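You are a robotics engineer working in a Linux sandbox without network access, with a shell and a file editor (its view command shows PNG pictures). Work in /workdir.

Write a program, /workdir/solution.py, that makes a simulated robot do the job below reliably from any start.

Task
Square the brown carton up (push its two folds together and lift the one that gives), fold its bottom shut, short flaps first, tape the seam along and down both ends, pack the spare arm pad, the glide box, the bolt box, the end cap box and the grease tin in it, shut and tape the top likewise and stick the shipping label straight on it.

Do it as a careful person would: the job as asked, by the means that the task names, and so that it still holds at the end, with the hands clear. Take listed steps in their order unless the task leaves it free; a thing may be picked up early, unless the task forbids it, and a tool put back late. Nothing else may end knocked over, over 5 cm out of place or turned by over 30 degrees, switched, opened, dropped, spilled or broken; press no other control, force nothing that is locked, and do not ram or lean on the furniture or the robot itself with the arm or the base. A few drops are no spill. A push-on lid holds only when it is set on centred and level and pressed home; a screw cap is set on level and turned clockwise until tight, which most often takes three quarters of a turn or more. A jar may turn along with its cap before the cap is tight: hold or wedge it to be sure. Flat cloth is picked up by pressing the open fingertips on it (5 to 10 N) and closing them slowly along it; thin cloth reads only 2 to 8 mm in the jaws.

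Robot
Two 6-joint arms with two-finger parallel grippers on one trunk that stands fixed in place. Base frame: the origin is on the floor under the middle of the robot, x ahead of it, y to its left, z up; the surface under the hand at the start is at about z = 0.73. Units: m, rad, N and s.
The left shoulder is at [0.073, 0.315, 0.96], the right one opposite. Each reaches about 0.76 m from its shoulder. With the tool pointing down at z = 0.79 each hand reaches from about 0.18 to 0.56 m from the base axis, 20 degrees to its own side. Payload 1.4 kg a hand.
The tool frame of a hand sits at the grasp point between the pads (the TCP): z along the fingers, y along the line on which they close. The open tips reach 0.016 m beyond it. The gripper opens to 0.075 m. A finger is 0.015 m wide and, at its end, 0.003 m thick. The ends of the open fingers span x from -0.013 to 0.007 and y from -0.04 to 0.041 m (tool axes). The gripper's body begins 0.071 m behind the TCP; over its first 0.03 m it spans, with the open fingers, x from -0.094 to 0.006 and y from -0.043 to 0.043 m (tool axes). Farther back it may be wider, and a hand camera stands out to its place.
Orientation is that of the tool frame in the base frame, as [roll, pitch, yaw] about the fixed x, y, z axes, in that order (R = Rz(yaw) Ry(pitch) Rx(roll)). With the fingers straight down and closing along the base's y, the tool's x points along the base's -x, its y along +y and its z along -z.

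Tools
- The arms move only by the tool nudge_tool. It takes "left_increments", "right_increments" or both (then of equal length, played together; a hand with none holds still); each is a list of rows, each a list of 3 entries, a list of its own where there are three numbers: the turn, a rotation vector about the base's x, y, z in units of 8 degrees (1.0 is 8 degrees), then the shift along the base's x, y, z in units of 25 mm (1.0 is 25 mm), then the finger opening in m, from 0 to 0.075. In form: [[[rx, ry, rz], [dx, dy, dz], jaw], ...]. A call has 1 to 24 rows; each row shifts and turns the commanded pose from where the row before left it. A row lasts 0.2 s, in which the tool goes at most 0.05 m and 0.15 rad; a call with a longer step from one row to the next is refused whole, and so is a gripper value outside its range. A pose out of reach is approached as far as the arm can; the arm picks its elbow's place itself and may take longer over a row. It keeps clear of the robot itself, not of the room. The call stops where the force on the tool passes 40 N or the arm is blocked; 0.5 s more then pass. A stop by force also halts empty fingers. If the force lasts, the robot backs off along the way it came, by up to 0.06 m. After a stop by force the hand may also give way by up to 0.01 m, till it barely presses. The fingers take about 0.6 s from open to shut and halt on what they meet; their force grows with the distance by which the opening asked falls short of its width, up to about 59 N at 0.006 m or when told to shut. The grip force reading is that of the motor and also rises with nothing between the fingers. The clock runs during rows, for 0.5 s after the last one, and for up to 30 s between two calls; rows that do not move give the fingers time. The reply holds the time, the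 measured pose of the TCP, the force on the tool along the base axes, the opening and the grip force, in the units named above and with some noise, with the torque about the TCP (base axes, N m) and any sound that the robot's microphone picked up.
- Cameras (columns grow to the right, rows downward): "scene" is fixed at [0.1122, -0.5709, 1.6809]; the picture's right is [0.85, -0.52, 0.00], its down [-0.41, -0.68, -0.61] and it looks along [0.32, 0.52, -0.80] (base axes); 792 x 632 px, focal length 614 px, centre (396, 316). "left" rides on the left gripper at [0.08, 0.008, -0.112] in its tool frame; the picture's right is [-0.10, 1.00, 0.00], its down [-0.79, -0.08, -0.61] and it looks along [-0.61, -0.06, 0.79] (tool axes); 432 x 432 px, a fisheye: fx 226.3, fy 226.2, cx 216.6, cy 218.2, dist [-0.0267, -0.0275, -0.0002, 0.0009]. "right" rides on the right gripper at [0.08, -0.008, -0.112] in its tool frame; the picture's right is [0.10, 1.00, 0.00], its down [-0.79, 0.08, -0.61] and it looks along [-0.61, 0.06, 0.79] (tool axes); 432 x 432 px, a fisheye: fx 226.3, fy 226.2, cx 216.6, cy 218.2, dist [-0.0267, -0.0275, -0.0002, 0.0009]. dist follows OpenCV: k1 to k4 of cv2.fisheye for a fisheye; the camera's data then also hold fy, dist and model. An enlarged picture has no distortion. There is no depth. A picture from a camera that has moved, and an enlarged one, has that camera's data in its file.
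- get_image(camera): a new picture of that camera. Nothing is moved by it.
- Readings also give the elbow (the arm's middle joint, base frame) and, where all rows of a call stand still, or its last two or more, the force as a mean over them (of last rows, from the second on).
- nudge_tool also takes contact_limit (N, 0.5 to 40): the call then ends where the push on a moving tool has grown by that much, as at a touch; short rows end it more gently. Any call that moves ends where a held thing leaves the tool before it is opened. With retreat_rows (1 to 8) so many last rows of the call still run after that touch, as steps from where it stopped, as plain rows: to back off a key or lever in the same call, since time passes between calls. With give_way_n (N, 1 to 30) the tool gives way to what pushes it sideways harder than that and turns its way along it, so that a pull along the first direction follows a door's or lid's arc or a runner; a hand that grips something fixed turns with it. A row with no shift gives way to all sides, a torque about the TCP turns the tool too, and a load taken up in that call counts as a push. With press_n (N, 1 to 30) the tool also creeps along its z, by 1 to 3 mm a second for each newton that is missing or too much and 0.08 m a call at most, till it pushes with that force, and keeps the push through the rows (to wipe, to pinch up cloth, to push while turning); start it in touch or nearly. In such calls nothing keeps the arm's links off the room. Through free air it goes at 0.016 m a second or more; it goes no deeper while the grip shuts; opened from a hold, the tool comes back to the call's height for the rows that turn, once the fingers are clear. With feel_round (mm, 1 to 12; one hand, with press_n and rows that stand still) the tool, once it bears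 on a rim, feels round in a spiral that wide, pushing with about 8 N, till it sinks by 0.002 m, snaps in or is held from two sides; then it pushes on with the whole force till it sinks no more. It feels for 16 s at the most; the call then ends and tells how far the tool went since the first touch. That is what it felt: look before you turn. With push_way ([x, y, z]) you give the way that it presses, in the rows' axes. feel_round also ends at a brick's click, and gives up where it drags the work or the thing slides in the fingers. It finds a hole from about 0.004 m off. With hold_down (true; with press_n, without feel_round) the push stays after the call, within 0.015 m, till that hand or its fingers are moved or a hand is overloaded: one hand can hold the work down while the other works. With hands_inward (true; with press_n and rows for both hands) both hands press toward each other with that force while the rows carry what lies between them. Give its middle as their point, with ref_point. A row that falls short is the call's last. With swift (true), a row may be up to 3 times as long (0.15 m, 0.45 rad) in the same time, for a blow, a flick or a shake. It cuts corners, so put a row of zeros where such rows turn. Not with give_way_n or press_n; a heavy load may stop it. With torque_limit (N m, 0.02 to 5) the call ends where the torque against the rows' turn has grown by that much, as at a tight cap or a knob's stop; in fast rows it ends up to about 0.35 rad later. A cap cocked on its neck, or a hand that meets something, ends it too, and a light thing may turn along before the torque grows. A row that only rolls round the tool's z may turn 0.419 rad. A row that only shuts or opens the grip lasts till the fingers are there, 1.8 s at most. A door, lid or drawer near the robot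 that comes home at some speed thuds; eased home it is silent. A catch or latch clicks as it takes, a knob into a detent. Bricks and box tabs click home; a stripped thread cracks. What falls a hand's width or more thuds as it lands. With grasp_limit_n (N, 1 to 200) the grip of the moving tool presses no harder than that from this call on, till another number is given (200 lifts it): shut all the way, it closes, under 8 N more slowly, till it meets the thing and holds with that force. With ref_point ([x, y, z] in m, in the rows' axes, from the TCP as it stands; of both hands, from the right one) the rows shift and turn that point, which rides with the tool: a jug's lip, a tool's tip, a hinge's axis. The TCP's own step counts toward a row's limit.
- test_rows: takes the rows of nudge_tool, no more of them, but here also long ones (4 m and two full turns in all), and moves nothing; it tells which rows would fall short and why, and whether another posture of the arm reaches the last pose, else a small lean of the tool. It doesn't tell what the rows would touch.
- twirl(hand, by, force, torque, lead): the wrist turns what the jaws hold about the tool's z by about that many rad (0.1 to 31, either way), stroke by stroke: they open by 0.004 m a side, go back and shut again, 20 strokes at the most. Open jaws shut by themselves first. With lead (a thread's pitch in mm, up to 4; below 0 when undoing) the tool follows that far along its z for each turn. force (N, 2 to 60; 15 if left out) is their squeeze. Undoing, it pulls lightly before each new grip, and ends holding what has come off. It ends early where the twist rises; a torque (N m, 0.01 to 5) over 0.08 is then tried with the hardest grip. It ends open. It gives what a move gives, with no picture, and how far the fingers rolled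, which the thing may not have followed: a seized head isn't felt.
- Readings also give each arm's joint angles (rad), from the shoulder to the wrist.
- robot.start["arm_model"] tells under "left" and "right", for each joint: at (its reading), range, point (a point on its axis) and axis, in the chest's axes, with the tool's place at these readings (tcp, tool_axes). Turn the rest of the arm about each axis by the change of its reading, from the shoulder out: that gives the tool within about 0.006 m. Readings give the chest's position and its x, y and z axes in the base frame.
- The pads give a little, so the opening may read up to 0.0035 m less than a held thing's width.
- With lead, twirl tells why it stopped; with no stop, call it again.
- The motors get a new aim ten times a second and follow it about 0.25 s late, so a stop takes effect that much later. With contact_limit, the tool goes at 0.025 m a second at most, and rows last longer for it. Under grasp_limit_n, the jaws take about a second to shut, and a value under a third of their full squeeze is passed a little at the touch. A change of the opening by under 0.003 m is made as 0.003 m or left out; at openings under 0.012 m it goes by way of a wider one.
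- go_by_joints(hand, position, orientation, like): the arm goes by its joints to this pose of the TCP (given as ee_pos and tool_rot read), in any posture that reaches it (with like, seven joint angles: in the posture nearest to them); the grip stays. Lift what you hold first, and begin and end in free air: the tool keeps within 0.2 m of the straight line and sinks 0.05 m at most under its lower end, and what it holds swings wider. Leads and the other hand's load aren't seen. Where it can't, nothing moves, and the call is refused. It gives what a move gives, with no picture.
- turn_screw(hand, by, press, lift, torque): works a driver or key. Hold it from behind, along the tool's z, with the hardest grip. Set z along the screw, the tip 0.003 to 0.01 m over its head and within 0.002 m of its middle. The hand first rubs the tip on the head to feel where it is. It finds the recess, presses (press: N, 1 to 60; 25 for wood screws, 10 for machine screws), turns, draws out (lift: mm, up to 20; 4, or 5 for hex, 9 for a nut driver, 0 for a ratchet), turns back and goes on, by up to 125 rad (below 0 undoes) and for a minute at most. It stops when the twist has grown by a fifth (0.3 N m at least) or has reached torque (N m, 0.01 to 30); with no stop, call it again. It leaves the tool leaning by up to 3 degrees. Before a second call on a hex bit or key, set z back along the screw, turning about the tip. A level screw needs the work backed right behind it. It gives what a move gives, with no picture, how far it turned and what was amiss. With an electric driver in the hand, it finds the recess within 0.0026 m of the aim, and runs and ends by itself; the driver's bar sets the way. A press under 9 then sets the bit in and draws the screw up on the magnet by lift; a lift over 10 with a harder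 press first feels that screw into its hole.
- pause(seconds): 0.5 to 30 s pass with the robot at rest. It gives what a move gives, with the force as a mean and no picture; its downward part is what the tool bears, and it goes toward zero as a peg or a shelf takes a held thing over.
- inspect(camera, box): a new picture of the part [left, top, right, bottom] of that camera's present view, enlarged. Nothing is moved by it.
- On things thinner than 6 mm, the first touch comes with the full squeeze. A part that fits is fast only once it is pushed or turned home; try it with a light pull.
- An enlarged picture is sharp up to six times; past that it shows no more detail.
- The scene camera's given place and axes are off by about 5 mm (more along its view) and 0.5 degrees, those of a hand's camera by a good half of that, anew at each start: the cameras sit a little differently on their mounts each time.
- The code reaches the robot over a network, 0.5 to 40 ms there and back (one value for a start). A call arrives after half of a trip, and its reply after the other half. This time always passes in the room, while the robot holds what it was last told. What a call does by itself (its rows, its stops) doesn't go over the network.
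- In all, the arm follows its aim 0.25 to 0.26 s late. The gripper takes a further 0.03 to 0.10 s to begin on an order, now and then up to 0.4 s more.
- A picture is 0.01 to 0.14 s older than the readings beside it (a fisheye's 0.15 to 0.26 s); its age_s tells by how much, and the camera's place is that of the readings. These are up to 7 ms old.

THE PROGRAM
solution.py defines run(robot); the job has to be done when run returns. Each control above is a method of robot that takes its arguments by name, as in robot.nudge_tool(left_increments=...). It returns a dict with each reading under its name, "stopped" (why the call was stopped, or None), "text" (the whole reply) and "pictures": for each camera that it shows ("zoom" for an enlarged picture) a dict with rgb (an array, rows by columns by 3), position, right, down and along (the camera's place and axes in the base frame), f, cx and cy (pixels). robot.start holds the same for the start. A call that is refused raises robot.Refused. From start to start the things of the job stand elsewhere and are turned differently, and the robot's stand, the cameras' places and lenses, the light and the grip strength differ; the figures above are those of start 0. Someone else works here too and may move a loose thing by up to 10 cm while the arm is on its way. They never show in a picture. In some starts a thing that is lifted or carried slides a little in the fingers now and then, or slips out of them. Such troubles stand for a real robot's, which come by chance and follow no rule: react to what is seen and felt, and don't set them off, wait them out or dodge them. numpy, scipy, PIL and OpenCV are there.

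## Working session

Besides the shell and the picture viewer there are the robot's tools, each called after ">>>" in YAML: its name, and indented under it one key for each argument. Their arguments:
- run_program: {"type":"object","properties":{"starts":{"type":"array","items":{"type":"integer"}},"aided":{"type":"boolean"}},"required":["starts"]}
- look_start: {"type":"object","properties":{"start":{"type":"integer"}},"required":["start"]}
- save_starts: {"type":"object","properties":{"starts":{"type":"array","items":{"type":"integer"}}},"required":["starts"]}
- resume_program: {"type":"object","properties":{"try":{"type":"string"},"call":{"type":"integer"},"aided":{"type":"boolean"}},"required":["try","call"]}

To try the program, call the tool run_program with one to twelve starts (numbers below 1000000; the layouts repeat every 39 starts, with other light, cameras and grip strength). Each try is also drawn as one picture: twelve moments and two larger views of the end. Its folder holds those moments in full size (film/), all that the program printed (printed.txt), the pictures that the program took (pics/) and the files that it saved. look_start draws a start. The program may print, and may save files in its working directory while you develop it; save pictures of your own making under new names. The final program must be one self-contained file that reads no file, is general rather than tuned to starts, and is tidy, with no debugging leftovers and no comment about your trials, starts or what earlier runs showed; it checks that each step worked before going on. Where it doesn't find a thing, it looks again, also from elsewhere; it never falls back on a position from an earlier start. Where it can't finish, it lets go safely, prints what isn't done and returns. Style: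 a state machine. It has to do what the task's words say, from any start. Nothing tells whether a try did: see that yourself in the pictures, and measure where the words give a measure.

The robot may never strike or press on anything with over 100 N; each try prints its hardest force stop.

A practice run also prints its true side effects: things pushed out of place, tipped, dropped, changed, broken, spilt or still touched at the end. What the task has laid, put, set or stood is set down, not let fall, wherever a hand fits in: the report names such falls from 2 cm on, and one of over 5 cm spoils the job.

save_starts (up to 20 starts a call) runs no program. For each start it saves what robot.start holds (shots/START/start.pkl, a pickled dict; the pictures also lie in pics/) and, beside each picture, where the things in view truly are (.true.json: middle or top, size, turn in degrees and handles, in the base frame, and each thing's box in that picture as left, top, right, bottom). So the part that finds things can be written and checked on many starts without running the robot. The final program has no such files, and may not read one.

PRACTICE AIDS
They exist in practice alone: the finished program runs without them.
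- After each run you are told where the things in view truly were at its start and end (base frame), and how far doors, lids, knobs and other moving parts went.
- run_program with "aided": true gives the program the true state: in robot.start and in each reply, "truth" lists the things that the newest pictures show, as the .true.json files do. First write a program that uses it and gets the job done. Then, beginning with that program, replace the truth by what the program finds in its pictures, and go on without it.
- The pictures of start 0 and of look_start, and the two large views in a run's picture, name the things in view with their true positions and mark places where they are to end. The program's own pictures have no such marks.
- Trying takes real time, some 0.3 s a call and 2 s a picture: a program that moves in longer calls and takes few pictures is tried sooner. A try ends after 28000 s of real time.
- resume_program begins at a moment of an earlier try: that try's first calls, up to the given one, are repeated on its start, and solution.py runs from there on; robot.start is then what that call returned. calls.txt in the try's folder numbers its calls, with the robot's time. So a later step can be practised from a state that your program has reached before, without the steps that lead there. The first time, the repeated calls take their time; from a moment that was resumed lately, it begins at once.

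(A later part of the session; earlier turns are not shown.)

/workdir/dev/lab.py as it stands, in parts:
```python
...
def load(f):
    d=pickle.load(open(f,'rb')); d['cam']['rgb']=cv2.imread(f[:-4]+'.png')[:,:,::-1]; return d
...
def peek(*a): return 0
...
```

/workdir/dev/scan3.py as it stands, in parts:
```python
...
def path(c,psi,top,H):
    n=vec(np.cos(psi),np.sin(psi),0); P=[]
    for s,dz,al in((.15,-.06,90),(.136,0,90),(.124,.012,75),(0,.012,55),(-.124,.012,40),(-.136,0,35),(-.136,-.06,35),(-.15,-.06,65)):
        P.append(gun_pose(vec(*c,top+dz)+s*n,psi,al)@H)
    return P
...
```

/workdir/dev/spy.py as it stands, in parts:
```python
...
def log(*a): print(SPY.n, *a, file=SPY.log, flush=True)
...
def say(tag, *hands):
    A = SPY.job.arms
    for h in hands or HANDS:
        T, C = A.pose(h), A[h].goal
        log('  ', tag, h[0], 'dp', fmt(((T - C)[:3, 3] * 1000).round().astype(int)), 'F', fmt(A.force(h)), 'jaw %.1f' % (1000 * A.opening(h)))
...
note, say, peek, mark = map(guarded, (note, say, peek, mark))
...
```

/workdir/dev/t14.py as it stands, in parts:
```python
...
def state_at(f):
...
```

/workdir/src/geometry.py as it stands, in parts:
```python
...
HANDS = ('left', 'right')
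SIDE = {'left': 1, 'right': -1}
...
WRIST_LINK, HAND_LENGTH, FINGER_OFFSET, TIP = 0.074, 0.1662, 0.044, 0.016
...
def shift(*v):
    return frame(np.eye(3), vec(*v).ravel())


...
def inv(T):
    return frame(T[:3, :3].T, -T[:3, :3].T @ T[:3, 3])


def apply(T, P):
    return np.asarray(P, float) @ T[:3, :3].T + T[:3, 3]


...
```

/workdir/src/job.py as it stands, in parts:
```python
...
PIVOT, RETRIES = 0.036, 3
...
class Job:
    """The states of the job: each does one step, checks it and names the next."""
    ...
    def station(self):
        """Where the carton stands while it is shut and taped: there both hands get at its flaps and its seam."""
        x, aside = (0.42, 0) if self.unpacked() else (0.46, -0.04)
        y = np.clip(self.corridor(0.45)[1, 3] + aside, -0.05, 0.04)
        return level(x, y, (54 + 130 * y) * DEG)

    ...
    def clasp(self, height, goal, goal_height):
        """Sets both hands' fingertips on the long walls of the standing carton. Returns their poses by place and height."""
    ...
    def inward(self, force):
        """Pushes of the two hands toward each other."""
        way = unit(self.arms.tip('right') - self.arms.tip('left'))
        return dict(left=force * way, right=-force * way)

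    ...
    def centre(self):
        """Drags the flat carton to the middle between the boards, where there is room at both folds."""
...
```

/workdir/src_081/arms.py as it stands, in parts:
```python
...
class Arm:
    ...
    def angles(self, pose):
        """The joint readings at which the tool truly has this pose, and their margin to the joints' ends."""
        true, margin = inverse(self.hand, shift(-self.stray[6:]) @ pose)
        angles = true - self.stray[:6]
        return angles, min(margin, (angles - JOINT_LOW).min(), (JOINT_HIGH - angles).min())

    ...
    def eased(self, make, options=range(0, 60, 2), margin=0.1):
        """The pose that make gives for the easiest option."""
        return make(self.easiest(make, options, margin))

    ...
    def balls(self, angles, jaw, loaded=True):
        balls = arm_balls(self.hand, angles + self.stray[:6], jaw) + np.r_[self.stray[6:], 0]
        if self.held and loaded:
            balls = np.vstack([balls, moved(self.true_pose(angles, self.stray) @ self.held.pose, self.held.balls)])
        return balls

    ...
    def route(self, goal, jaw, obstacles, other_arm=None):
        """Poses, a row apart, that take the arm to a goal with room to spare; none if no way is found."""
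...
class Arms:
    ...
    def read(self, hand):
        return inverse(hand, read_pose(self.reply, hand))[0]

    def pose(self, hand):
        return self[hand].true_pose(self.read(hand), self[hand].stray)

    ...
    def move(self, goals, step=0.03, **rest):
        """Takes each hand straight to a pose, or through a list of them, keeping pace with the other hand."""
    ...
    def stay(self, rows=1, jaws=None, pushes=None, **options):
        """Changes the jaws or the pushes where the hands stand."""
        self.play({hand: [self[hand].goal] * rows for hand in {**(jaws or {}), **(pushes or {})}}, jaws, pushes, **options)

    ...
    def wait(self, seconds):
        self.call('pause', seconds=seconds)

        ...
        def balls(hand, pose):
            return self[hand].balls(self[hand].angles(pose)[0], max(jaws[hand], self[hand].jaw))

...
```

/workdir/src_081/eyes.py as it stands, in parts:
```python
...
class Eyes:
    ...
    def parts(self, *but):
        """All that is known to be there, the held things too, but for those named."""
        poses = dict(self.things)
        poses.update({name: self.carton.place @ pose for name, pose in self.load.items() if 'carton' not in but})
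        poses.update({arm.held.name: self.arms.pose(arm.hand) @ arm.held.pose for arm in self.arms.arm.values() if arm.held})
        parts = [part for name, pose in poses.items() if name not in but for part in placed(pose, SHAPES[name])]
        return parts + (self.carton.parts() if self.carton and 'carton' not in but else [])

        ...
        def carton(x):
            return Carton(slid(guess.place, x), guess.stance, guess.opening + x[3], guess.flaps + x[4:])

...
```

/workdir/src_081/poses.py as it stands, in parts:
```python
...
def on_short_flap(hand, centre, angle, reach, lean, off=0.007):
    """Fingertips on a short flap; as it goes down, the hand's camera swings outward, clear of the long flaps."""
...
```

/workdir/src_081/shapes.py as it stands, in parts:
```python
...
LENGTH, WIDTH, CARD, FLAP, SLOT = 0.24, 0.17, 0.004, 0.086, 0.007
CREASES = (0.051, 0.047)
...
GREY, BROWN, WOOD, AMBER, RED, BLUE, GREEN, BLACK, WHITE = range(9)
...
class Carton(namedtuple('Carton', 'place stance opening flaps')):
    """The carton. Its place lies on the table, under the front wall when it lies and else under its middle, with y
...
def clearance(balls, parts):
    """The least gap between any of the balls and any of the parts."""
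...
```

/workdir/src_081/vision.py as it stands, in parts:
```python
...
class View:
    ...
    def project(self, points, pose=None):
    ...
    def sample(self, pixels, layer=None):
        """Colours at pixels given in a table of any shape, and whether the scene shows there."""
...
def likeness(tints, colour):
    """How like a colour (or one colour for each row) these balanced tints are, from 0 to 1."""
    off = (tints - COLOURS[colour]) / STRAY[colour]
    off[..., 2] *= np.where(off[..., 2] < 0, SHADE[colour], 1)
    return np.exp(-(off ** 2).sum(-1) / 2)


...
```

```bash
cd /workdir; cat > /tmp/x1.py <<'E'
def turn_over(self):
        arms, eyes = self.arms, self.eyes
        grip, high = CREASES[0] + FLAP - PIVOT, 0.178
        goal = self.station()
        tips = self.clasp(grip, goal, high)
        place = eyes.carton.place
        arms.stay(3, pushes=self.inward(10)); say('clasped'); peek('clasped')
        arms.move({h: [tips(h, place, grip + 0.024), tips(h, goal, grip + 0.044, 0, 10)] for h in HANDS}, 0.012); peek('lift')
        arms.move({h: tips(h, goal, high, 0, 15) for h in HANDS}, 0.008); say('up')
        for k in range(5):
            peek('t%d' % k); arms.wait(1.5)
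        for a in (10, -10, 10, 0):
            arms.move({h: tips(h, goal, high, 0, 15 + SIDE[h] * a) for h in HANDS}, 0.008); peek('jiggle %d' % a)
        say('up')
        arms.stay(3, pushes=self.inward(6)); peek('six'); arms.wait(1.5); peek('six'); say('six')
        return None
Job.turn_over = turn_over
E
python3 dev/build.py resume=083_start7:turn_over extra=/tmp/x1.py; cat dev/build.py | head -50
```

```text
resume 083_start7 call 317
"""build.py final | build.py [stop=STATE] [resume=RUN:STATE] [NAME=python] [extra=file]"""
import sys,glob,pickle,base64,os
R='/workdir/'; args=dict(a.split('=',1) for a in sys.argv[1:] if '=' in a)
src=''.join(open(R+'src/%s.py'%f).read() for f in('head','geometry','shapes','body','vision','arms','eyes','poses','job') if os.path.exists(R+'src/%s.py'%f))
if 'final' in sys.argv: src=''.join(l for l in src.splitlines(True) if not l.rstrip().endswith('# dev'))
else:
    src+=open(R+'dev/common.py').read()+open(R+'dev/spy.py').read()+'STOP=%r\nSTATE=None\n'%args.pop('stop',None)
    if 'resume' in args:
        run,name=args.pop('resume').split(':'); run=glob.glob(R+'runs/%s*'%run)[0]; st=pickle.load(open(run+'/marks.pkl','rb'))[name]
        src+='STATE=pickle.loads(base64.b64decode(%r))\n'%base64.b64encode(pickle.dumps(st)); src+='array=np.array;METAS=%r\n'%{c:{k:v for k,v in p.items() if k!='rgb'}|{'shape':p['rgb'].shape} for c,p in pickle.load(open(R+'shots/%s/start.pkl'%run.split('start')[-1],'rb'))['pictures'].items()}; print('resume',os.path.basename(run),'call',st['n'])
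    if 'extra' in args: src+=open(args.pop('extra')).read()
    src+=''.join('%s=%s\n'%kv for kv in args.items())
compile(src,'solution.py','exec'); open(R+'solution.py','w').write(src)
```

>>> resume_program:
  try: "083_start7"
  call: 317
  aided: true

```text
start 7: the program ran to its end; ended at 471 s after 35 calls; force stops 0; side effects: spares carton is still touched; spares carton back is still touched; spares carton front top is still touched; picture: runs/084_start7/film.png
truly, at the start (base frame, m): spare arm pad middle [0.51, 0.264, 0.754], turned -94.0 degrees; brown carton inside top [0.335, -0.021, 0.818], turned -65.0 degrees; glide box middle [0.303, 0.317, 0.761], turned -94.0 degrees; bolt box middle [0.398, 0.316, 0.757], turned -94.0 degrees; end cap box middle [0.297, 0.222, 0.759], turned -4.0 degrees; grease tin middle [0.402, 0.22, 0.757], turned -94.0 degrees; shipping label middle [0.425, -0.549, 0.817], turned -89.0 degrees; brown carton front bottom flap middle [0.291, -0.042, 0.732], turned to 0.0 degrees (shut 90.0, open 0.0); brown carton left bottom flap middle [0.279, -0.008, 0.739], turned to 0.0 degrees (shut 90.0, open 0.0); brown carton left wall middle [0.361, 0.03, 0.739], turned to 2.0 degrees (shut 90.0, open 0.0); brown carton back bottom flap middle [0.363, -0.195, 0.742], turned to 0.0 degrees (shut 90.0, open 0.0); brown carton left top flap middle [0.442, 0.069, 0.739], turned to 0.0 degrees (shut 90.0, open 0.0); order board middle [0.415, 0.27, 0.736], turned -94.0 degrees; brown carton right bottom flap middle [0.382, -0.225, 0.735], turned to -0.0 degrees (shut 90.0, open 0.0); brown carton back wall middle [0.448, -0.155, 0.742], turned to 178.0 degrees (shut 90.0, open 0.0); brown carton front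 top flap middle [0.46, 0.039, 0.732], turned to 0.0 degrees (shut 90.0, open 0.0)
truly, at the end (base frame, m): brown carton middle [0.354, -0.117, 0.866], turned 137.0 degrees; spare arm pad middle [0.51, 0.264, 0.754], turned -94.0 degrees; glide box middle [0.303, 0.317, 0.761], turned -94.0 degrees; bolt box middle [0.398, 0.316, 0.757], turned -94.0 degrees; shipping label middle [0.425, -0.549, 0.817], turned -89.0 degrees; brown carton back top flap middle [0.467, 0.023, 0.945], turned to 0.4 degrees (shut 90.0, open 0.0); brown carton front top flap middle [0.356, -0.107, 0.959], turned to 1.5 degrees (shut 90.0, open 0.0); brown carton back wall middle [0.467, 0.014, 0.851], turned to 92.3 degrees (shut 90.0, open 0.0); brown carton back bottom flap middle [0.438, -0.023, 0.805], turned to 90.2 degrees (shut 90.0, open 0.0); brown carton front bottom flap middle [0.383, -0.091, 0.812], turned to 90.2 degrees (shut 90.0, open 0.0); brown carton left top flap middle [0.501, -0.125, 0.956], turned to 0.0 degrees (shut 90.0, open 0.0); brown carton left bottom flap middle [0.467, -0.111, 0.817], turned to 90.1 degrees (shut 90.0, open 0.0); brown carton left wall middle [0.5, -0.134, 0.866], turned to 87.7 degrees (shut 90.0, open 0.0); brown carton right top flap middle [0.322, 0.04, 0.94], turned to 0.1 degrees (shut 90.0, open 0.0); brown carton right wall middle [0.321, 0.031, 0.851], turned to 87.7 degrees (shut 90.0, open 0.0); carton leaflet middle [0.753, -0.018, 0.863], turned -83.0 degrees
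truly, parts that move: brown carton front bottom flap turns from 90 (shut) to 0 (open) degrees: 0 at the start, -4.5 to 90.3 on the way, 90.2 at the end; brown carton left bottom flap turns from 90 (shut) to 0 (open) degrees: 0 at the start, -2.3 to 146.7 on the way, 90.1 at the end; brown carton left wall turns from 90 (shut) to 0 (open) degrees: 2 at the start, 2 to 135 on the way, 87.7 at the end; brown carton back bottom flap turns from 90 (shut) to 0 (open) degrees: 0 at the start, -2.2 to 90.3 on the way, 90.2 at the end; brown carton left top flap turns from 90 (shut) to 0 (open) degrees: 0 at the start, 0 to 0 on the way, 0 at the end; brown carton right bottom flap turns from 90 (shut) to 0 (open) degrees: -0 at the start, -1.1 to 149.6 on the way, 90 at the end; brown carton back wall turns from 90 (shut) to 0 (open) degrees: 178 at the start, 45 to 178 on the way, 92.3 at the end; brown carton front top flap turns from 90 (shut) to 0 (open) degrees: 0 at the start, 0 to 2.1 on the way, 1.5 at the end
Not done: pack the spare arm pad, pack the glide box, pack the bolt box, pack the end cap box, pack the grease tin, put the order board back, fold the top shut, tape the top, put the tape gun back, stick the label on.
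```

```bash
cd /workdir; cut -c1-75,118-150 runs/084_start7/log.txt
```

```text
321 carton met [0.56] at 0.425 -0.044 53 open 88 flaps 91/90/91/90 err [-1./90/91 top 2/0/0/0
326    clasped l dp [-4 -4 -3] F [-5.3 -6.7 1.1] jaw 0.0
326    clasped r dp [5 1 1] F [5. 6.1 1.2] jaw 0.0
327    clasped T[0.425 -0.046 0.866] a[-0.00 -0.00 -1.00] b54 tilt 0 open 8] [5 6 1]
329    lift T[0.428 -0.066 0.907] a[-0.32 0.38 -0.86] b42 tilt 30 open 87.75 4 2]
330    up l dp [-1 -8 -4] F [-6.9 -5.4 0.3] jaw 0.0
330    up r dp [-1 3 -1] F [4.9 4.8 0.8] jaw 0.0
331    t0 T[0.434 -0.071 0.929] a[-0.45 0.46 -0.76] b39 tilt 40 open 87.7 b5 1]
333    t1 T[0.434 -0.071 0.929] a[-0.46 0.46 -0.76] b39 tilt 40 open 87.7 b5 1]
335    t2 T[0.435 -0.071 0.929] a[-0.47 0.46 -0.75] b39 tilt 41 open 87.7 b5 1]
337    t3 T[0.435 -0.072 0.928] a[-0.48 0.47 -0.75] b39 tilt 42 open 87.7 b5 1]
339    t4 T[0.439 -0.075 0.924] a[-0.57 0.55 -0.61] b36 tilt 52 open 87.7 b5 0]
342    jiggle 10 T[0.408 -0.051 0.864] a[0.22 0.05 0.97] b-133 tilt -7 open 2] [ 6 6 -1]
344    jiggle -10 T[0.411 -0.051 0.859] a[-0.04 0.09 1.00] b-129 tilt 5 ope7 2] [4 5 1]
346    jiggle 10 T[0.410 -0.052 0.860] a[0.07 0.15 0.99] b-131 tilt 3 open 2] [ 6 7 -1]
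348    jiggle 0 T[0.409 -0.052 0.857] a[0.03 0.11 0.99] b-131 tilt 3 open 8] [5 6 0]
348    up l dp [ -6 -4 -10] F [-5.4 -6.1 2.6] jaw 0.0
348    up r dp [0 4 3] F [ 5.4 5.6 -0.2] jaw 0.0
350    six T[0.410 -0.052 0.858] a[0.01 0.10 0.99] b-132 tilt 3 open 87.7 b 3 -1]
352    six T[0.411 -0.052 0.859] a[0.00 0.10 0.99] b-132 tilt 4 open 87.7 b 3 -1]
352    six l dp [-4 -3 -7] F [-3.7 -3.2 1.7] jaw 0.0
352    six r dp [0 4 3] F [ 3.8 2.7 -0.9] jaw 0.0
352 == None t=471 rss 127
```

```bash
cd /workdir; cat > dev/t32.py <<'E'
__name__='x'
exec(open('/workdir/dev/t14.py').read())
np.set_printoptions(precision=2,suppress=True,linewidth=200)
for R in sorted(glob.glob('/workdir/runs/08[13]_start*')+glob.glob('/workdir/runs/07[6-9]_start*')):
    L=open(R+'/log.txt').read().splitlines(); m=[i for i,l in enumerate(L) if '== turn_over' in l]; f=[i for i,l in enumerate(L) if '== fetch_board' in l]
    if not (m and f): continue
    before=[l for l in L[:m[0]] if ' carton met' in l][-1:]; mid=[l for l in L[m[0]:f[0]] if ' carton met' in l]
    for tag,l in zip(('park','clasp','after'),before+[mid[0],mid[-1]]):
        fn=R+'/n%04d_carton.pkl'%int(l.split()[0])
        if not os.path.exists(fn): continue
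        j,V,st=state_at(fn); c=Carton(*pickle.load(open(fn,'rb'))['found']); v=V[0]
        top=c.place@shift(0,0,2*CREASES[0]+FLAP+CARD); out=[]
        for xs in ((-0.012,0,0.012),(-0.055,-0.045,0.045,0.055)):
            t,fr=v.sample(v.project(apply(top,np.array([(x,y,0) for x in xs for y in np.linspace(-0.1,0.1,21)]))))
            out.append(np.median(t[fr],0)); out.append('n%d A%.2f B%.2f'%(fr.sum(),np.median(likeness(t[fr],AMBER)),np.median(likeness(t[fr],BROWN))))
        print(R[14:],tag,'UP' if st['box'][0][2,0]<0 else '--',*out,'d',out[0]-out[2],flush=True)
E
python3 dev/t32.py
```

```text
078_start0 park UP [ 0.39 -0.71 -0.38] n63 A0.93 B0.00 [ 0.18 -0.28 -0.17] n84 A0.03 B0.95 d [ 0.21 -0.44 -0.2 ]
078_start0 clasp UP [ 0.38 -0.71 -0.37] n63 A0.93 B0.00 [ 0.18 -0.27 -0.22] n79 A0.03 B0.94 d [ 0.2  -0.44 -0.15]
078_start0 after -- [ 0.21 -0.28 -0.65] n63 A0.06 B0.76 [ 0.21 -0.28 -0.65] n77 A0.06 B0.42 d [-0.   -0.    0.01]
078_start10 park UP [ 0.38 -0.65 -0.34] n63 A0.94 B0.00 [ 0.18 -0.27 -0.14] n84 A0.03 B0.96 d [ 0.2  -0.38 -0.19]
078_start10 clasp UP [ 0.38 -0.64 -0.32] n63 A0.93 B0.00 [ 0.19 -0.27 -0.16] n81 A0.04 B0.96 d [ 0.19 -0.37 -0.16]
078_start10 after -- [ 0.2  -0.26 -0.62] n63 A0.04 B0.88 [ 0.19 -0.25 -0.84] n84 A0.03 B0.70 d [ 0.   -0.01  0.22]
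078_start13 park UP [ 0.4  -0.69 -0.43] n63 A0.95 B0.00 [ 0.2  -0.27 -0.24] n84 A0.04 B0.94 d [ 0.2  -0.42 -0.19]
078_start13 clasp UP [ 0.39 -0.67 -0.43] n46 A0.96 B0.00 [ 0.19 -0.27 -0.21] n64 A0.04 B0.93 d [ 0.2  -0.4  -0.23]
078_start13 after -- [ 0.19 -0.25 -0.64] n60 A0.03 B0.69 [ 0.21 -0.27 -0.78] n69 A0.05 B0.12 d [-0.02  0.02  0.14]
078_start16 park UP [ 0.34 -0.63 -0.2 ] n63 A0.77 B0.00 [ 0.17 -0.26 -0.04] n84 A0.02 B0.88 d [ 0.18 -0.37 -0.15]
078_start16 clasp UP [ 0.35 -0.64 -0.21] n38 A0.80 B0.00 [ 0.17 -0.26 -0.07] n45 A0.02 B0.92 d [ 0.18 -0.38 -0.14]
078_start16 after -- [ 0.2  -0.25 -0.49] n49 A0.04 B0.88 [ 0.2  -0.25 -0.44] n52 A0.04 B0.89 d [ 0.   -0.01 -0.06]
081_start0 park UP [ 0.39 -0.72 -0.38] n63 A0.92 B0.00 [ 0.18 -0.28 -0.18] n84 A0.03 B0.95 d [ 0.21 -0.44 -0.2 ]
081_start0 clasp UP [ 0.39 -0.71 -0.38] n63 A0.94 B0.00 [ 0.18 -0.27 -0.24] n78 A0.03 B0.95 d [ 0.21 -0.44 -0.14]
081_start0 after -- [ 0.21 -0.28 -0.63] n63 A0.06 B0.77 [ 0.21 -0.27 -0.7 ] n82 A0.05 B0.50 d [ 0.   -0.01  0.07]
081_start1 park UP [ 0.41 -0.75 -0.45] n63 A0.90 B0.00 [ 0.2  -0.27 -0.25] n84 A0.04 B0.93 d [ 0.21 -0.49 -0.21]
081_start1 clasp UP [0.01 0.03 0.16] n63 A0.00 B0.00 [0.01 0.02 0.13] n79 A0.00 B0.00 d [-0.    0.    0.02]
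081_start1 after -- [ 0.18 -0.24 -0.43] n63 A0.03 B0.92 [ 0.19 -0.24 -0.6 ] n82 A0.03 B0.38 d [-0.    0.    0.17]
081_start13 park UP [ 0.41 -0.7  -0.44] n63 A0.97 B0.00 [ 0.2  -0.27 -0.25] n84 A0.05 B0.94 d [ 0.21 -0.43 -0.19]
081_start13 clasp UP [ 0.39 -0.67 -0.43] n47 A0.96 B0.00 [ 0.19 -0.27 -0.24] n64 A0.04 B0.91 d [ 0.2  -0.4  -0.19]
081_start13 after -- [ 0.19 -0.25 -0.63] n58 A0.03 B0.55 [ 0.2  -0.28 -0.83] n67 A0.05 B0.09 d [-0.02  0.04  0.2 ]
081_start18 park UP [ 0.35 -0.62 -0.31] n63 A0.86 B0.00 [ 0.17 -0.27 -0.15] n84 A0.03 B0.95 d [ 0.18 -0.35 -0.17]
081_start18 clasp UP [ 0.36 -0.62 -0.32] n28 A0.86 B0.00 [ 0.18 -0.28 -0.2 ] n32 A0.04 B0.95 d [ 0.18 -0.34 -0.12]
081_start18 after -- [ 0.21 -0.26 -0.57] n35 A0.05 B0.87 [ 0.2  -0.25 -0.53] n38 A0.04 B0.88 d [ 0.01 -0.01 -0.04]
081_start2 park UP [ 0.38 -0.66 -0.23] n13 A0.88 B0.00 [ 0.19 -0.27 -0.07] n22 A0.03 B0.91 d [ 0.19 -0.39 -0.16]
081_start2 clasp UP [0.01 0.02 0.33] n19 A0.00 B0.00 [ 0.06 -0.04  0.04] n24 A0.00 B0.00 d [-0.04  0.06  0.29]
081_start2 after -- [ 0.1  -0.13 -0.39] n36 A0.01 B0.00 [ 0.02  0.02 -0.36] n36 A0.00 B0.00 d [ 0.08 -0.15 -0.03]
083_start15 park UP [ 0.37 -0.69 -0.26] n63 A0.87 B0.00 [ 0.17 -0.27 -0.08] n84 A0.03 B0.93 d [ 0.2  -0.43 -0.18]
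083_start15 clasp UP [ 0.37 -0.69 -0.27] n63 A0.87 B0.00 [ 0.17 -0.27 -0.08] n83 A0.03 B0.90 d [ 0.2  -0.43 -0.18]
083_start15 after -- [ 0.2  -0.26 -0.58] n63 A0.04 B0.88 [ 0.2  -0.25 -0.67] n83 A0.04 B0.87 d [ 0.   -0.    0.09]
083_start19 park UP [ 0.38 -0.68 -0.34] n58 A0.94 B0.00 [ 0.18 -0.27 -0.13] n71 A0.03 B0.95 d [ 0.2  -0.41 -0.21]
083_start19 clasp UP [ 0.38 -0.67 -0.33] n45 A0.93 B0.00 [ 0.17 -0.26 -0.2 ] n61 A0.03 B0.92 d [ 0.2  -0.4  -0.13]
083_start19 after -- [ 0.15 -0.22 -0.32] n33 A0.02 B0.78 [ 0.02 -0.   -0.45] n41 A0.00 B0.00 d [ 0.13 -0.22  0.13]
083_start6 park UP [ 0.34 -0.61 -0.22] n63 A0.76 B0.00 [ 0.17 -0.26 -0.09] n81 A0.02 B0.92 d [ 0.17 -0.36 -0.13]
083_start6 clasp UP [ 0.33 -0.6  -0.2 ] n31 A0.74 B0.00 [ 0.17 -0.26 -0.09] n41 A0.03 B0.90 d [ 0.16 -0.34 -0.11]
083_start6 after -- [ 0.21 -0.27 -0.68] n33 A0.05 B0.83 [ 0.21 -0.26 -0.6 ] n46 A0.05 B0.83 d [-0.   -0.01 -0.08]
083_start7 park UP [ 0.37 -0.66 -0.3 ] n63 A0.90 B0.00 [ 0.17 -0.27 -0.12] n84 A0.03 B0.94 d [ 0.19 -0.38 -0.18]
083_start7 clasp UP [ 0.37 -0.65 -0.3 ] n63 A0.90 B0.00 [ 0.18 -0.28 -0.15] n72 A0.03 B0.95 d [ 0.19 -0.37 -0.16]
083_start7 after UP [ 0.37 -0.65 -0.31] n63 A0.91 B0.00 [ 0.18 -0.28 -0.16] n71 A0.04 B0.96 d [ 0.19 -0.37 -0.15]
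083_start9 park UP [ 0.4  -0.72 -0.36] n54 A0.93 B0.00 [ 0.19 -0.27 -0.17] n67 A0.04 B0.95 d [ 0.21 -0.44 -0.18]
083_start9 clasp UP [ 0.41 -0.72 -0.39] n51 A0.93 B0.00 [ 0.19 -0.27 -0.19] n66 A0.04 B0.93 d [ 0.21 -0.45 -0.2 ]
083_start9 after -- [ 0.18 -0.23 -0.37] n31 A0.03 B0.90 [ 0.18 -0.23 -0.74] n41 A0.03 B0.25 d [-0.    0.    0.37]
```

```bash
cd /workdir; X='roll |ribs|down[0-9]|grip [lr]' dev/g 083_start12 '== stand_up' 200 | head -60; X='roll |ribs|down[0-9]|grip [lr]' dev/g 083_start15 '== stand_up' 200 | head -26
```

```text
150 == stand_up t=186
154 carton met [0.57] at 0.544 -0.056 1 open 85 flaps 0/0/1/1 err [ 0.9 -0.8 0.2] -0.2 tilt 0 open 84.8 bot 1/0/0/-0
161    pinch l dp [-2 4 -4] F [-0.9 -0.2 1. ] jaw 3.0
161    pinch r dp [3 3 3] F [-0.4 -0.4 -0.2] jaw 3.0
162    carried l dp [ 2 0 -1] F [-0.2 -0. 0.1] jaw 3.0
162    carried r dp [ 0 -1 3] F [-0.3 -0.1 -0.5] jaw 3.0
163    carried T[0.448 -0.055 0.890] a[0.66 -0.04 -0.75] b-2 tilt -1 open 91.3 bot 1/2/0/-1 F [0 0 0] [0 0 0]
170    carried l dp [ 3 -1 2] F [-0.2 -0.2 -1.2] jaw 2.7
170    carried r dp [ 2 -1 9] F [-0.6 -0.1 -1. ] jaw 3.0
171    carried T[0.421 -0.057 0.872] a[0.04 -0.02 -1.00] b46 tilt -2 open 91.3 bot 1/1/0/-0 F [ 0 0 -1] [-1 0 -1]
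176 carton met [0.54] at 0.424 -0.057 46 flaps 0/1/0/-0 err [0.1 1.1 0.9] 0.4 tilt 0 open 90.3 bot 1/1/0/0
176 == fold_short t=230
180 carton met [0.56] at 0.434 -0.069 47 open 88 flaps 1/1/0/-1 err [14.5 -0.8 -2.9] -3.1 tilt 1 open 86.0 bot 1/1/0/-8
183    stroke 18 18 tips 14 6 reach 62 67 T[0.426 -0.069 0.868] a[0.01 0.02 -1.00] b52 tilt 0 open 84.2 bot 1/13/0/-6 F [ 2 -3 -1] [-4 3 0]
185    stroke 45 45 tips 41 11 reach 57 65 T[0.426 -0.069 0.866] b53 tilt 0 open 83.4 bot -2/38/0/-3 F [ 3 -3 -3] [-5 5 -4]
186    TROUBLE fold_short a flap doesn't give T[0.426 -0.069 0.866] b53 tilt 0 open 83.4 bot -2/38/0/-3 F [ 3 -3 -3] [-5 5 -4]
186 == recover t=238
194 carton met [0.10 0.54] at 0.414 -0.161 44 open 88 flaps -1/11/1/0 err [-4. 6. 0.7] -0.7 tilt -0 open 81.1 bot -1/38/0/-1
194 == fold_short t=249
198 carton met [0.45] at 0.413 -0.164 45 open 88 flaps 0/11/-0/-1 err [-4.9 3.3 0.7] -0.3 tilt -0 open 81.1 bot -1/18/-0/-1
204   haul lag [ 5. 4. 0. -3.] pull [0. 0. 0. 0.]
205   haul lag [ 5. 3. -1. -5.] pull [ 0.2 0.2 0. -0.1]
206   haul lag [ 3. 3. -3. -5.] pull [ 0.5 0.3 -0.1 -0.4]
207   haul lag [-0. 1. -1. -5.] pull [ 0.6 0.5 -0.2 -0.6]
213 carton met [0.32 0.28] at 0.412 -0.052 44 open 88 flaps 0/12/1/-2 err [-14.5 22.7 0.8] -0.0 tilt 0 open 63.4 bot -3/10/-0/-1
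217 carton met [0.24 0.27] at 0.443 -0.093 40 open 85 flaps 1/12/1/-2 err [ 10.6 -23.9 0.8] 0.4 tilt 0 open 67.6 bot -2/11/-0/-1
218    TROUBLE fold_short the carton has been moved T[0.432 -0.070 0.866] b40 tilt 0 open 67.6 bot -2/11/-0/-1 F [ 0 -1 -2] [-1 -1 -3]
218 == recover t=277
225 carton met [0.48] at 0.445 -0.091 41 open 85 flaps 4/5/-2/8 err [ 6.1 -13.6 0.8] -0.3 tilt 0 open 71.3 bot -2/11/-0/0
225 == fold_short t=288
226    TROUBLE fold_short a hand can't reach its place T[0.439 -0.077 0.866] b41 tilt 0 open 71.3 bot -2/11/-0/0 F [ 0 -1 0] [0 1 1]
226 == recover t=288
233 carton met [0.48] at 0.444 -0.089 41 open 85 flaps 4/6/-2/6 err [ 5.2 -12.3 0.8] -0.3 tilt 0 open 71.3 bot -2/11/-0/0
233 == fold_short t=295
234    TROUBLE fold_short a hand can't reach its place T[0.439 -0.077 0.866] b41 tilt 0 open 71.3 bot -2/11/-0/0 F [0 0 1] [0 0 3]
234 == give_up t=295
238 == None t=302 rss 301
134 == stand_up t=172
138 carton met [0.56] at 0.541 0.039 -1 open 87 flaps 1/-0/-0/-1 err [0.8 1.5 0.3] 0.3 tilt 0 open 86.0 bot 1/0/0/-0
145    pinch l dp [-2 3 -4] F [-0.6 -0.2 0.1] jaw 3.1
145    pinch r dp [-2 0 -5] F [-1.2 -0.6 1.4] jaw 3.1
146    carried l dp [ 4 1 -3] F [-1. -0.1 2. ] jaw 3.1
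146    carried r dp [ 2 -2 -2] F [-0.8 0.1 1.4] jaw 3.1
147    carried T[0.456 0.036 0.887] a[0.66 -0.01 -0.75] b-1 tilt 0 open 90.2 bot 1/2/0/0 F [-1 0 2] [-1 0 1]
154    carried l dp [ 3 2 11] F [-0. -1.4 -5.6] jaw 2.6
154    carried r dp [ 4 0 10] F [ 0.2 0.5 -1.7] jaw 2.6
155    carried T[0.425 0.042 0.869] a[0.03 0.03 -1.00] b59 tilt -1 open 89.4 bot 1/0/0/1 F [ 0 -1 -6] [ 0 1 -2]
160 carton met [0.57] at 0.435 0.056 68 open 87 flaps 1/-0/-0/-1 err [1.9 3. 0.9] 0.6 tilt -0 open 87.1 bot 1/-0/0/1
160 == fold_short t=217
164 carton met [0.50] at 0.437 0.058 68 open 88 flaps 2/-0/-0/-0 err [4. 4.9 0.9] 0.3 tilt -0 open 87.0 bot 1/-0/0/1
167    stroke 18 18 tips 14 10 reach 60 64 T[0.436 0.050 0.871] a[0.04 -0.02 -1.00] b68 tilt -2 open 86.2 bot 1/14/0/10 F [3 0 1] [-4 1 0]
169    stroke 45 45 tips 43 27 reach 54 51 T[0.426 0.054 0.866] b67 tilt 0 open 87.5 bot 0/46/0/18 F [ 3 -1 -2] [-5 2 -3]
171    stroke 75 75 tips 75 57 reach 50 51 T[0.425 0.061 0.866] b67 tilt 0 open 87.3 bot -2/75/0/46 F [ 2 1 -3] [-2 2 -5]
173    stroke 110 110 tips 116 67 reach 54 51 T[0.425 0.053 0.866] b59 tilt 0 open 92.2 bot -26/112/0/60 F [ 0 2 -1] [ 0 0 -4]
174    TROUBLE fold_short a flap doesn't give T[0.425 0.053 0.866] b59 tilt 0 open 92.2 bot -26/112/0/60 F [ 0 2 -1] [ 0 0 -4]
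174 == recover t=232
184 carton met [0.56] at 0.417 0.024 57 open 88 flaps -2/43/-2/39 err [-0.1 -0. 0.9] 1.8 tilt -0 open 89.8 bot -10/64/-0/60
184 == fold_short t=247
188 carton met [0.40 0.40] at 0.420 0.026 56 open 89 flaps -2/43/-2/40 err [3. 1.6 0.8] 0.5 tilt -0 open 89.8 bot -10/64/-0/50
191    stroke 18 18 tips 75 57 reach 63 72 T[0.416 0.025 0.866] b55 tilt 0 open 89.6 bot -10/73/-0/58 F [0 1 1] [ 0 0 -1]
193    stroke 45 45 tips 76 68 reach 62 67 T[0.416 0.025 0.866] b55 tilt 0 open 89.7 bot -10/74/-0/68 F [0 1 0] [ 0 -1 1]
195    stroke 75 75 tips 82 88 reach 60 68 T[0.417 0.027 0.866] b55 tilt -0 open 89.0 bot -10/81/-0/86 F [-1 1 1] [ 0 -1 0]
197    stroke 110 110 tips 117 108 reach 55 63 T[0.421 0.031 0.866] b54 tilt 0 open 90.0 bot -10/115/-0/106 F [-1 1 -1] [ 2 0 -4]
```

```bash
cd /workdir; dev/pc 083_start12 500 3 174 176 178 180 185 192; sed -n 172,196p runs/083_start12/calls.txt | cut -c1-150
```

```text
172 228.4 s nudge_tool
173 229.9 s nudge_tool
174 229.9 s inspect
175 230.0 s get_image
176 230.0 s get_image
177 232.5 s nudge_tool
178 232.5 s inspect
179 232.6 s get_image
180 232.6 s get_image
181 234.3 s nudge_tool
182 236.1 s nudge_tool
183 236.1 s inspect
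184 238.4 s nudge_tool
185 238.4 s inspect
186 238.5 s inspect
187 239.7 s nudge_tool
188 241.2 s pause
189 242.9 s nudge_tool
190 245.2 s nudge_tool
191 249.0 s nudge_tool
192 249.0 s inspect
193 249.1 s get_image
194 249.1 s get_image
195 255.1 s nudge_tool
196 255.1 s inspect
```

View /workdir/view/m.png

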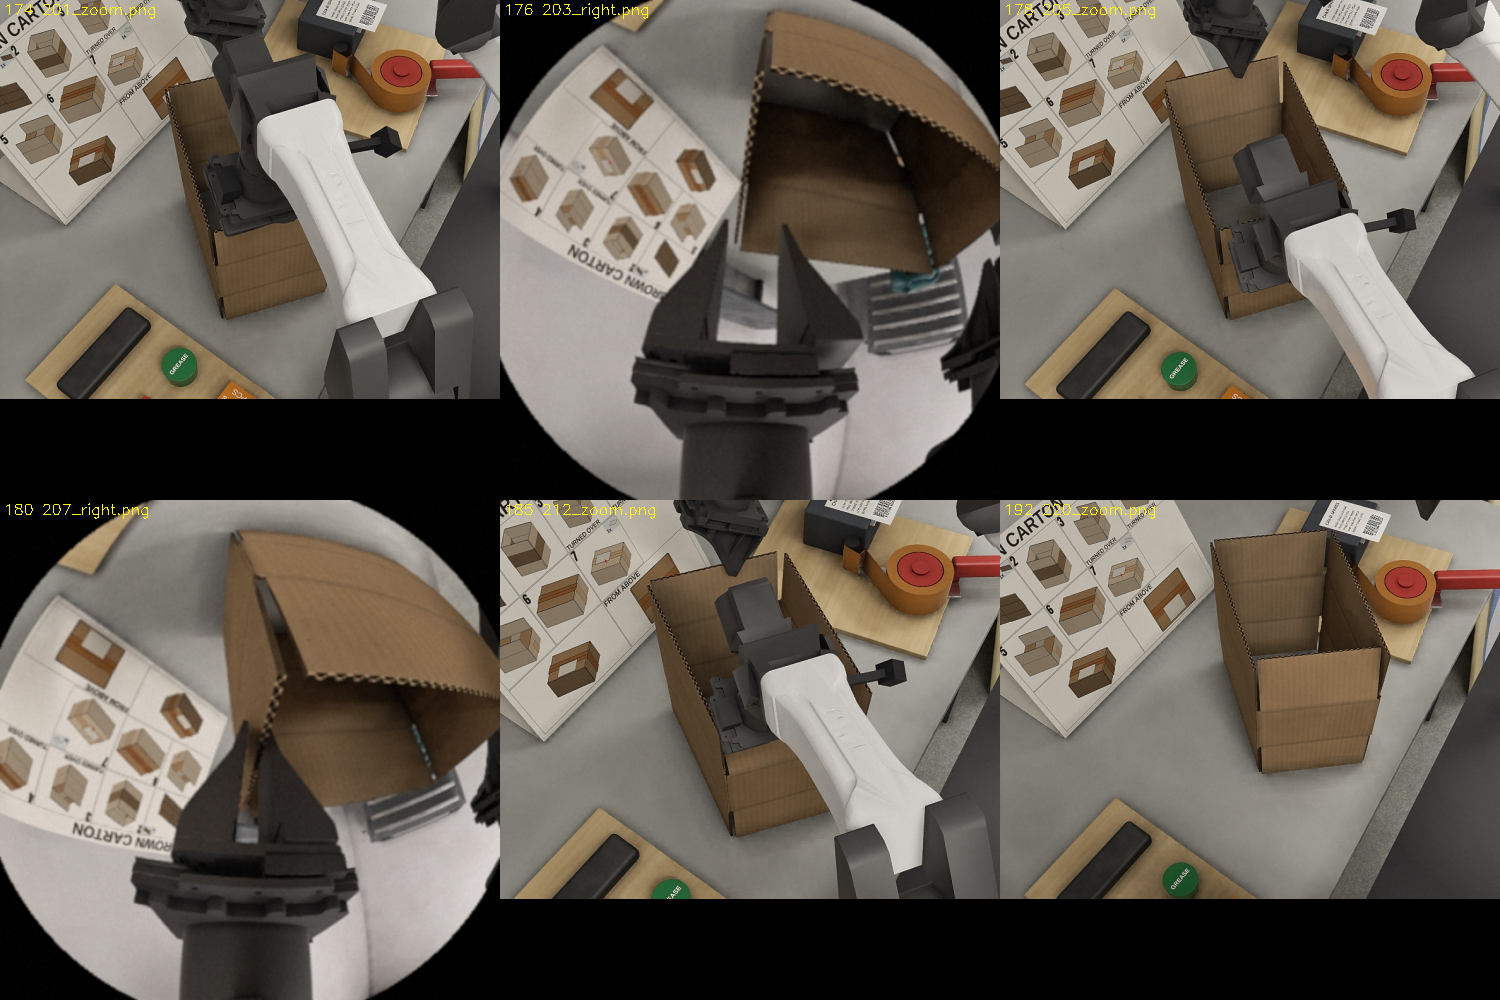

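```bash
cd /workdir; cat > dev/t33.py <<'E'
__name__='x'
exec(open('/workdir/dev/t14.py').read())
np.set_printoptions(precision=3,suppress=True,linewidth=200)
for fn in ('083_start12/n0176','083_start15/n0160'):
    fn='/workdir/runs/'+fn+'_carton.pkl'; j,V,st=state_at(fn); c=Carton(*pickle.load(open(fn,'rb'))['found']); j.eyes.carton=c; centre=c.centre(); A=j.arms
    for h in HANDS:
        a=A[h]; g=a.eased(lambda lean: on_short_flap(h, centre, 0, 0.068, lean, 0.025)); way=a.route(g,0,c.parts())
        print(h,'z axis',centre[:3,:3].T@a.goal[:3,2],'x axis',centre[:3,:3].T@a.goal[:3,0], 'actual-goal',(A.pose(h)-a.goal)[:3,3])
        for T in [a.goal]+way:
            B=a.balls(a.angles(T)[0],0.03); B0=a.balls(a.angles(T)[0],0)
            print('   tip',apply(inv(centre),apply(T,TIP*Z))*1000,'gap open %.0f shut %.0f'%(1000*clearance(B,c.parts()),1000*clearance(B0,c.parts())))
E
python3 dev/t33.py
```

```text
left z axis [ 0.067 -0.172 -0.983] x axis [-0.997 -0.034 -0.062] actual-goal [ 0.002 -0.     0.001]
   tip [ -0.437 129.576 158.   ] gap open 26 shut 24
   tip [ -8.47  127.182 148.256] gap open 18 shut 14
   tip [-16.698 128.59  137.679] gap open 9 shut 4
   tip [-25.037 133.772 126.283] gap open -2 shut 2
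   tip [-15. 145. 115.] gap open -0 shut 13
right z axis [ 0.421  0.002 -0.907] x axis [-0.907 -0.024 -0.421] actual-goal [-0.005 -0.003  0.008]
   tip [   5.14  -114.361  158.   ] gap open 24 shut 23
   tip [  -4.283 -130.129  135.728] gap open 4 shut 2
   tip [ -15. -145.  115.] gap open -5 shut 10
left z axis [ 0.022 -0.178 -0.984] x axis [-0.988  0.144 -0.048] actual-goal [0.001 0.    0.003]
   tip [ -1.457 128.124 158.   ] gap open 27 shut 23
   tip [-10.521 128.978 147.556] gap open 18 shut 13
   tip [-18.95  131.959 136.78 ] gap open 8 shut 4
   tip [-26.535 137.009 125.672] gap open -2 shut 4
   tip [-15. 145. 115.] gap open -2 shut 12
right z axis [ 0.625 -0.124 -0.771] x axis [-0.765  0.099 -0.636] actual-goal [-0.    -0.001 -0.004]
   tip [ -38.978 -112.974  158.   ] gap open 24 shut 23
   tip [ -26.982 -128.647  142.515] gap open 9 shut 7
   tip [ -19.442 -144.364  129.11 ] gap open -4 shut 9
   tip [ -15. -145.  115.] gap open -5 shut 10
```

```bash
cd /workdir; dev/pc 083_start15 500 3 155 158 159 160 173 171; grep -hE "carried T|== fold_short" -A1 runs/08[13]_start*/log.txt runs/07[89]_start*/log.txt | grep -E "carried T.*-1.00\]|carton met.*bot [-0-9/]* top" | grep -A1 carried | grep -v "^--" | sed -E 's/tilt.*bot/bot/' | cut -c1-130
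```

```text
158    carried T[0.425 -0.003 0.872] a[0.04 -0.03 -1.00] b55 bot 1/2/0/-1 top 0/0/0/-0 F [-1 -1 -2] [ 1 1 -3]
163 carton met [0.46] at 0.431 -0.004 55 open 88 flaps 2/0/0/0 err [3.2 1.4 0.9] 0.2 bot 1/1/0/0 top 0/0/0/-0
158    carried T[0.425 -0.020 0.871] a[0.04 0.00 -1.00] b52 bot 0/-0/0/-1 top 1/0/0/-0 F [0 0 0] [ 0 0 -2]
163 carton met [0.65] at 0.424 -0.017 52 open 89 flaps 2/0/0/-0 err [-2.5 2.3 0.9] 0.1 bot 0/0/0/-0 top 1/0/0/-0
205    carried T[0.418 -0.049 0.870] a[0.03 0.00 -1.00] b48 bot 1/0/0/-0 top 1/0/0/0 F [0 0 1] [ 0 0 -2]
218 carton met [0.47] at 0.432 -0.048 48 open 89 flaps 2/-1/0/-1 err [6.2 0.2 0.7] -0.1 bot 1/0/0/-1 top 1/0/0/0
158    carried T[0.419 -0.055 0.871] a[0.03 -0.02 -1.00] b48 bot 0/1/0/-2 top 1/0/0/-0 F [0 0 1] [ 0 0 -1]
163 carton met [0.62] at 0.417 -0.051 49 open 88 flaps 1/-1/1/-1 err [-0.5 2.5 0.9] 0.4 bot 0/-0/0/-1 top 1/-0/0/-0
159    carried T[0.424 -0.051 0.870] a[0.02 0.00 -1.00] b48 bot 0/-2/0/-0 top 1/0/0/-0 F [ 0 0 -2] [ 0 0 -2]
164 carton met [0.62] at 0.426 -0.048 49 open 88 flaps 1/0/1/-1 err [1.3 2.6 0.9] 0.9 bot 0/-1/0/-0 top 1/-0/0/-0
171    carried T[0.421 -0.057 0.872] a[0.04 -0.02 -1.00] b46 bot 1/1/0/-0 top 1/0/0/-0 F [ 0 0 -1] [-1 0 -1]
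176 carton met [0.54] at 0.424 -0.057 46 open 90 flaps 0/1/0/-0 err [0.1 1.1 0.9] 0.4 bot 1/1/0/0 top 1/0/0/-0
155    carried T[0.425 0.042 0.869] a[0.03 0.03 -1.00] b59 bot 1/0/0/1 top 1/0/0/-0 F [ 0 -1 -6] [ 0 1 -2]
160 carton met [0.57] at 0.435 0.056 68 open 87 flaps 1/-0/-0/-1 err [1.9 3. 0.9] 0.6 bot 1/-0/0/1 top 1/0/0/0
157    carried T[0.413 0.027 0.873] a[0.02 -0.03 -1.00] b59 bot 0/1/0/-1 top 1/0/0/0 F [0 1 2] [ 1 1 -2]
162 carton met [0.57] at 0.416 0.026 61 open 87 flaps 1/-1/0/0 err [1.9 0.9 0.9] 0.3 bot 0/1/0/-0 top 1/0/0/0
157    carried T[0.416 0.034 0.872] a[0.02 -0.02 -1.00] b59 bot 1/1/2/-1 top 1/0/0/-0 F [ 0 0 -1] [ 0 0 -1]
162 carton met [0.51] at 0.418 0.035 60 open 88 flaps 1/0/1/-1 err [1.7 2. 0.9] 0.3 bot 1/1/1/-0 top 1/0/0/-0
159    carried T[0.422 -0.054 0.871] a[0.03 -0.00 -1.00] b48 bot 0/-2/0/-1 top 1/0/0/0 F [ 0 0 -1] [ 0 0 -2]
164 carton met [0.59] at 0.423 -0.050 49 open 88 flaps 1/1/0/-1 err [-0.5 2.6 0.9] 0.6 bot 0/-1/0/-1 top 1/0/0/0
154    carried T[0.421 0.035 0.869] a[0.02 0.01 -1.00] b59 bot 1/-0/0/1 top 1/0/0/-0 F [ 0 0 -1] [ 0 0 -1]
159 carton met [0.63] at 0.422 0.036 59 open 90 flaps 2/1/-1/0 err [-0.1 1.1 0.9] 0.4 bot 1/-0/0/1 top 1/0/0/-0
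150    carried T[0.427 0.001 0.869] a[0.02 0.02 -1.00] b55 bot 1/-1/0/1 top 1/0/-0/-0 F [-1 -1 -4] [ 0 0 -2]
155 carton met [0.56] at 0.428 0.002 56 open 88 flaps 1/0/-0/0 err [ 0.5 -0.2 0.9] 0.6 bot 1/-1/-0/1 top 1/0/-0/-0
168    carried T[0.426 -0.018 0.867] a[0.02 -0.00 -1.00] b51 bot 1/-0/0/1 top 1/0/0/-0 F [-1 -1 -2] [-1 -1 0]
173 carton met [0.61] at 0.422 -0.016 51 open 90 flaps 3/-0/-1/1 err [-2.8 1.1 0.9] 0.2 bot 1/-0/0/1 top 1/0/0/-0
157    carried T[0.429 -0.049 0.871] a[0.04 0.00 -1.00] b47 bot 0/-1/0/-1 top 0/0/0/0 F [-1 0 0] [ 0 -1 -2]
162 carton met [0.48] at 0.427 -0.046 48 open 88 flaps 1/0/-0/-1 err [-3.9 2.9 0.9] 1.2 bot 0/-1/0/-1 top 0/0/0/0
154    carried T[0.420 -0.049 0.868] a[0.02 0.02 -1.00] b48 bot 1/-1/0/1 top 1/0/0/-0 F [ 0 0 -1] [ 0 0 -2]
167 carton met [0.44 0.43] at 0.426 -0.048 49 open 90 flaps 2/-1/1/0 err [ 4.3 -0.4 0.7] 0.9 bot 1/-1/0/1 top 1/0/0/-0
150    carried T[0.423 -0.050 0.867] a[0.01 0.01 -1.00] b51 bot 1/-1/0/1 top 1/0/0/-0 F [ 0 -1 -2] [ 0 0 -2]
155 carton met [0.67] at 0.425 -0.047 51 open 86 flaps 1/-0/0/-1 err [1.2 3. 0.6] 0.4 bot 1/-1/0/-0 top 2/0/0/-0
```

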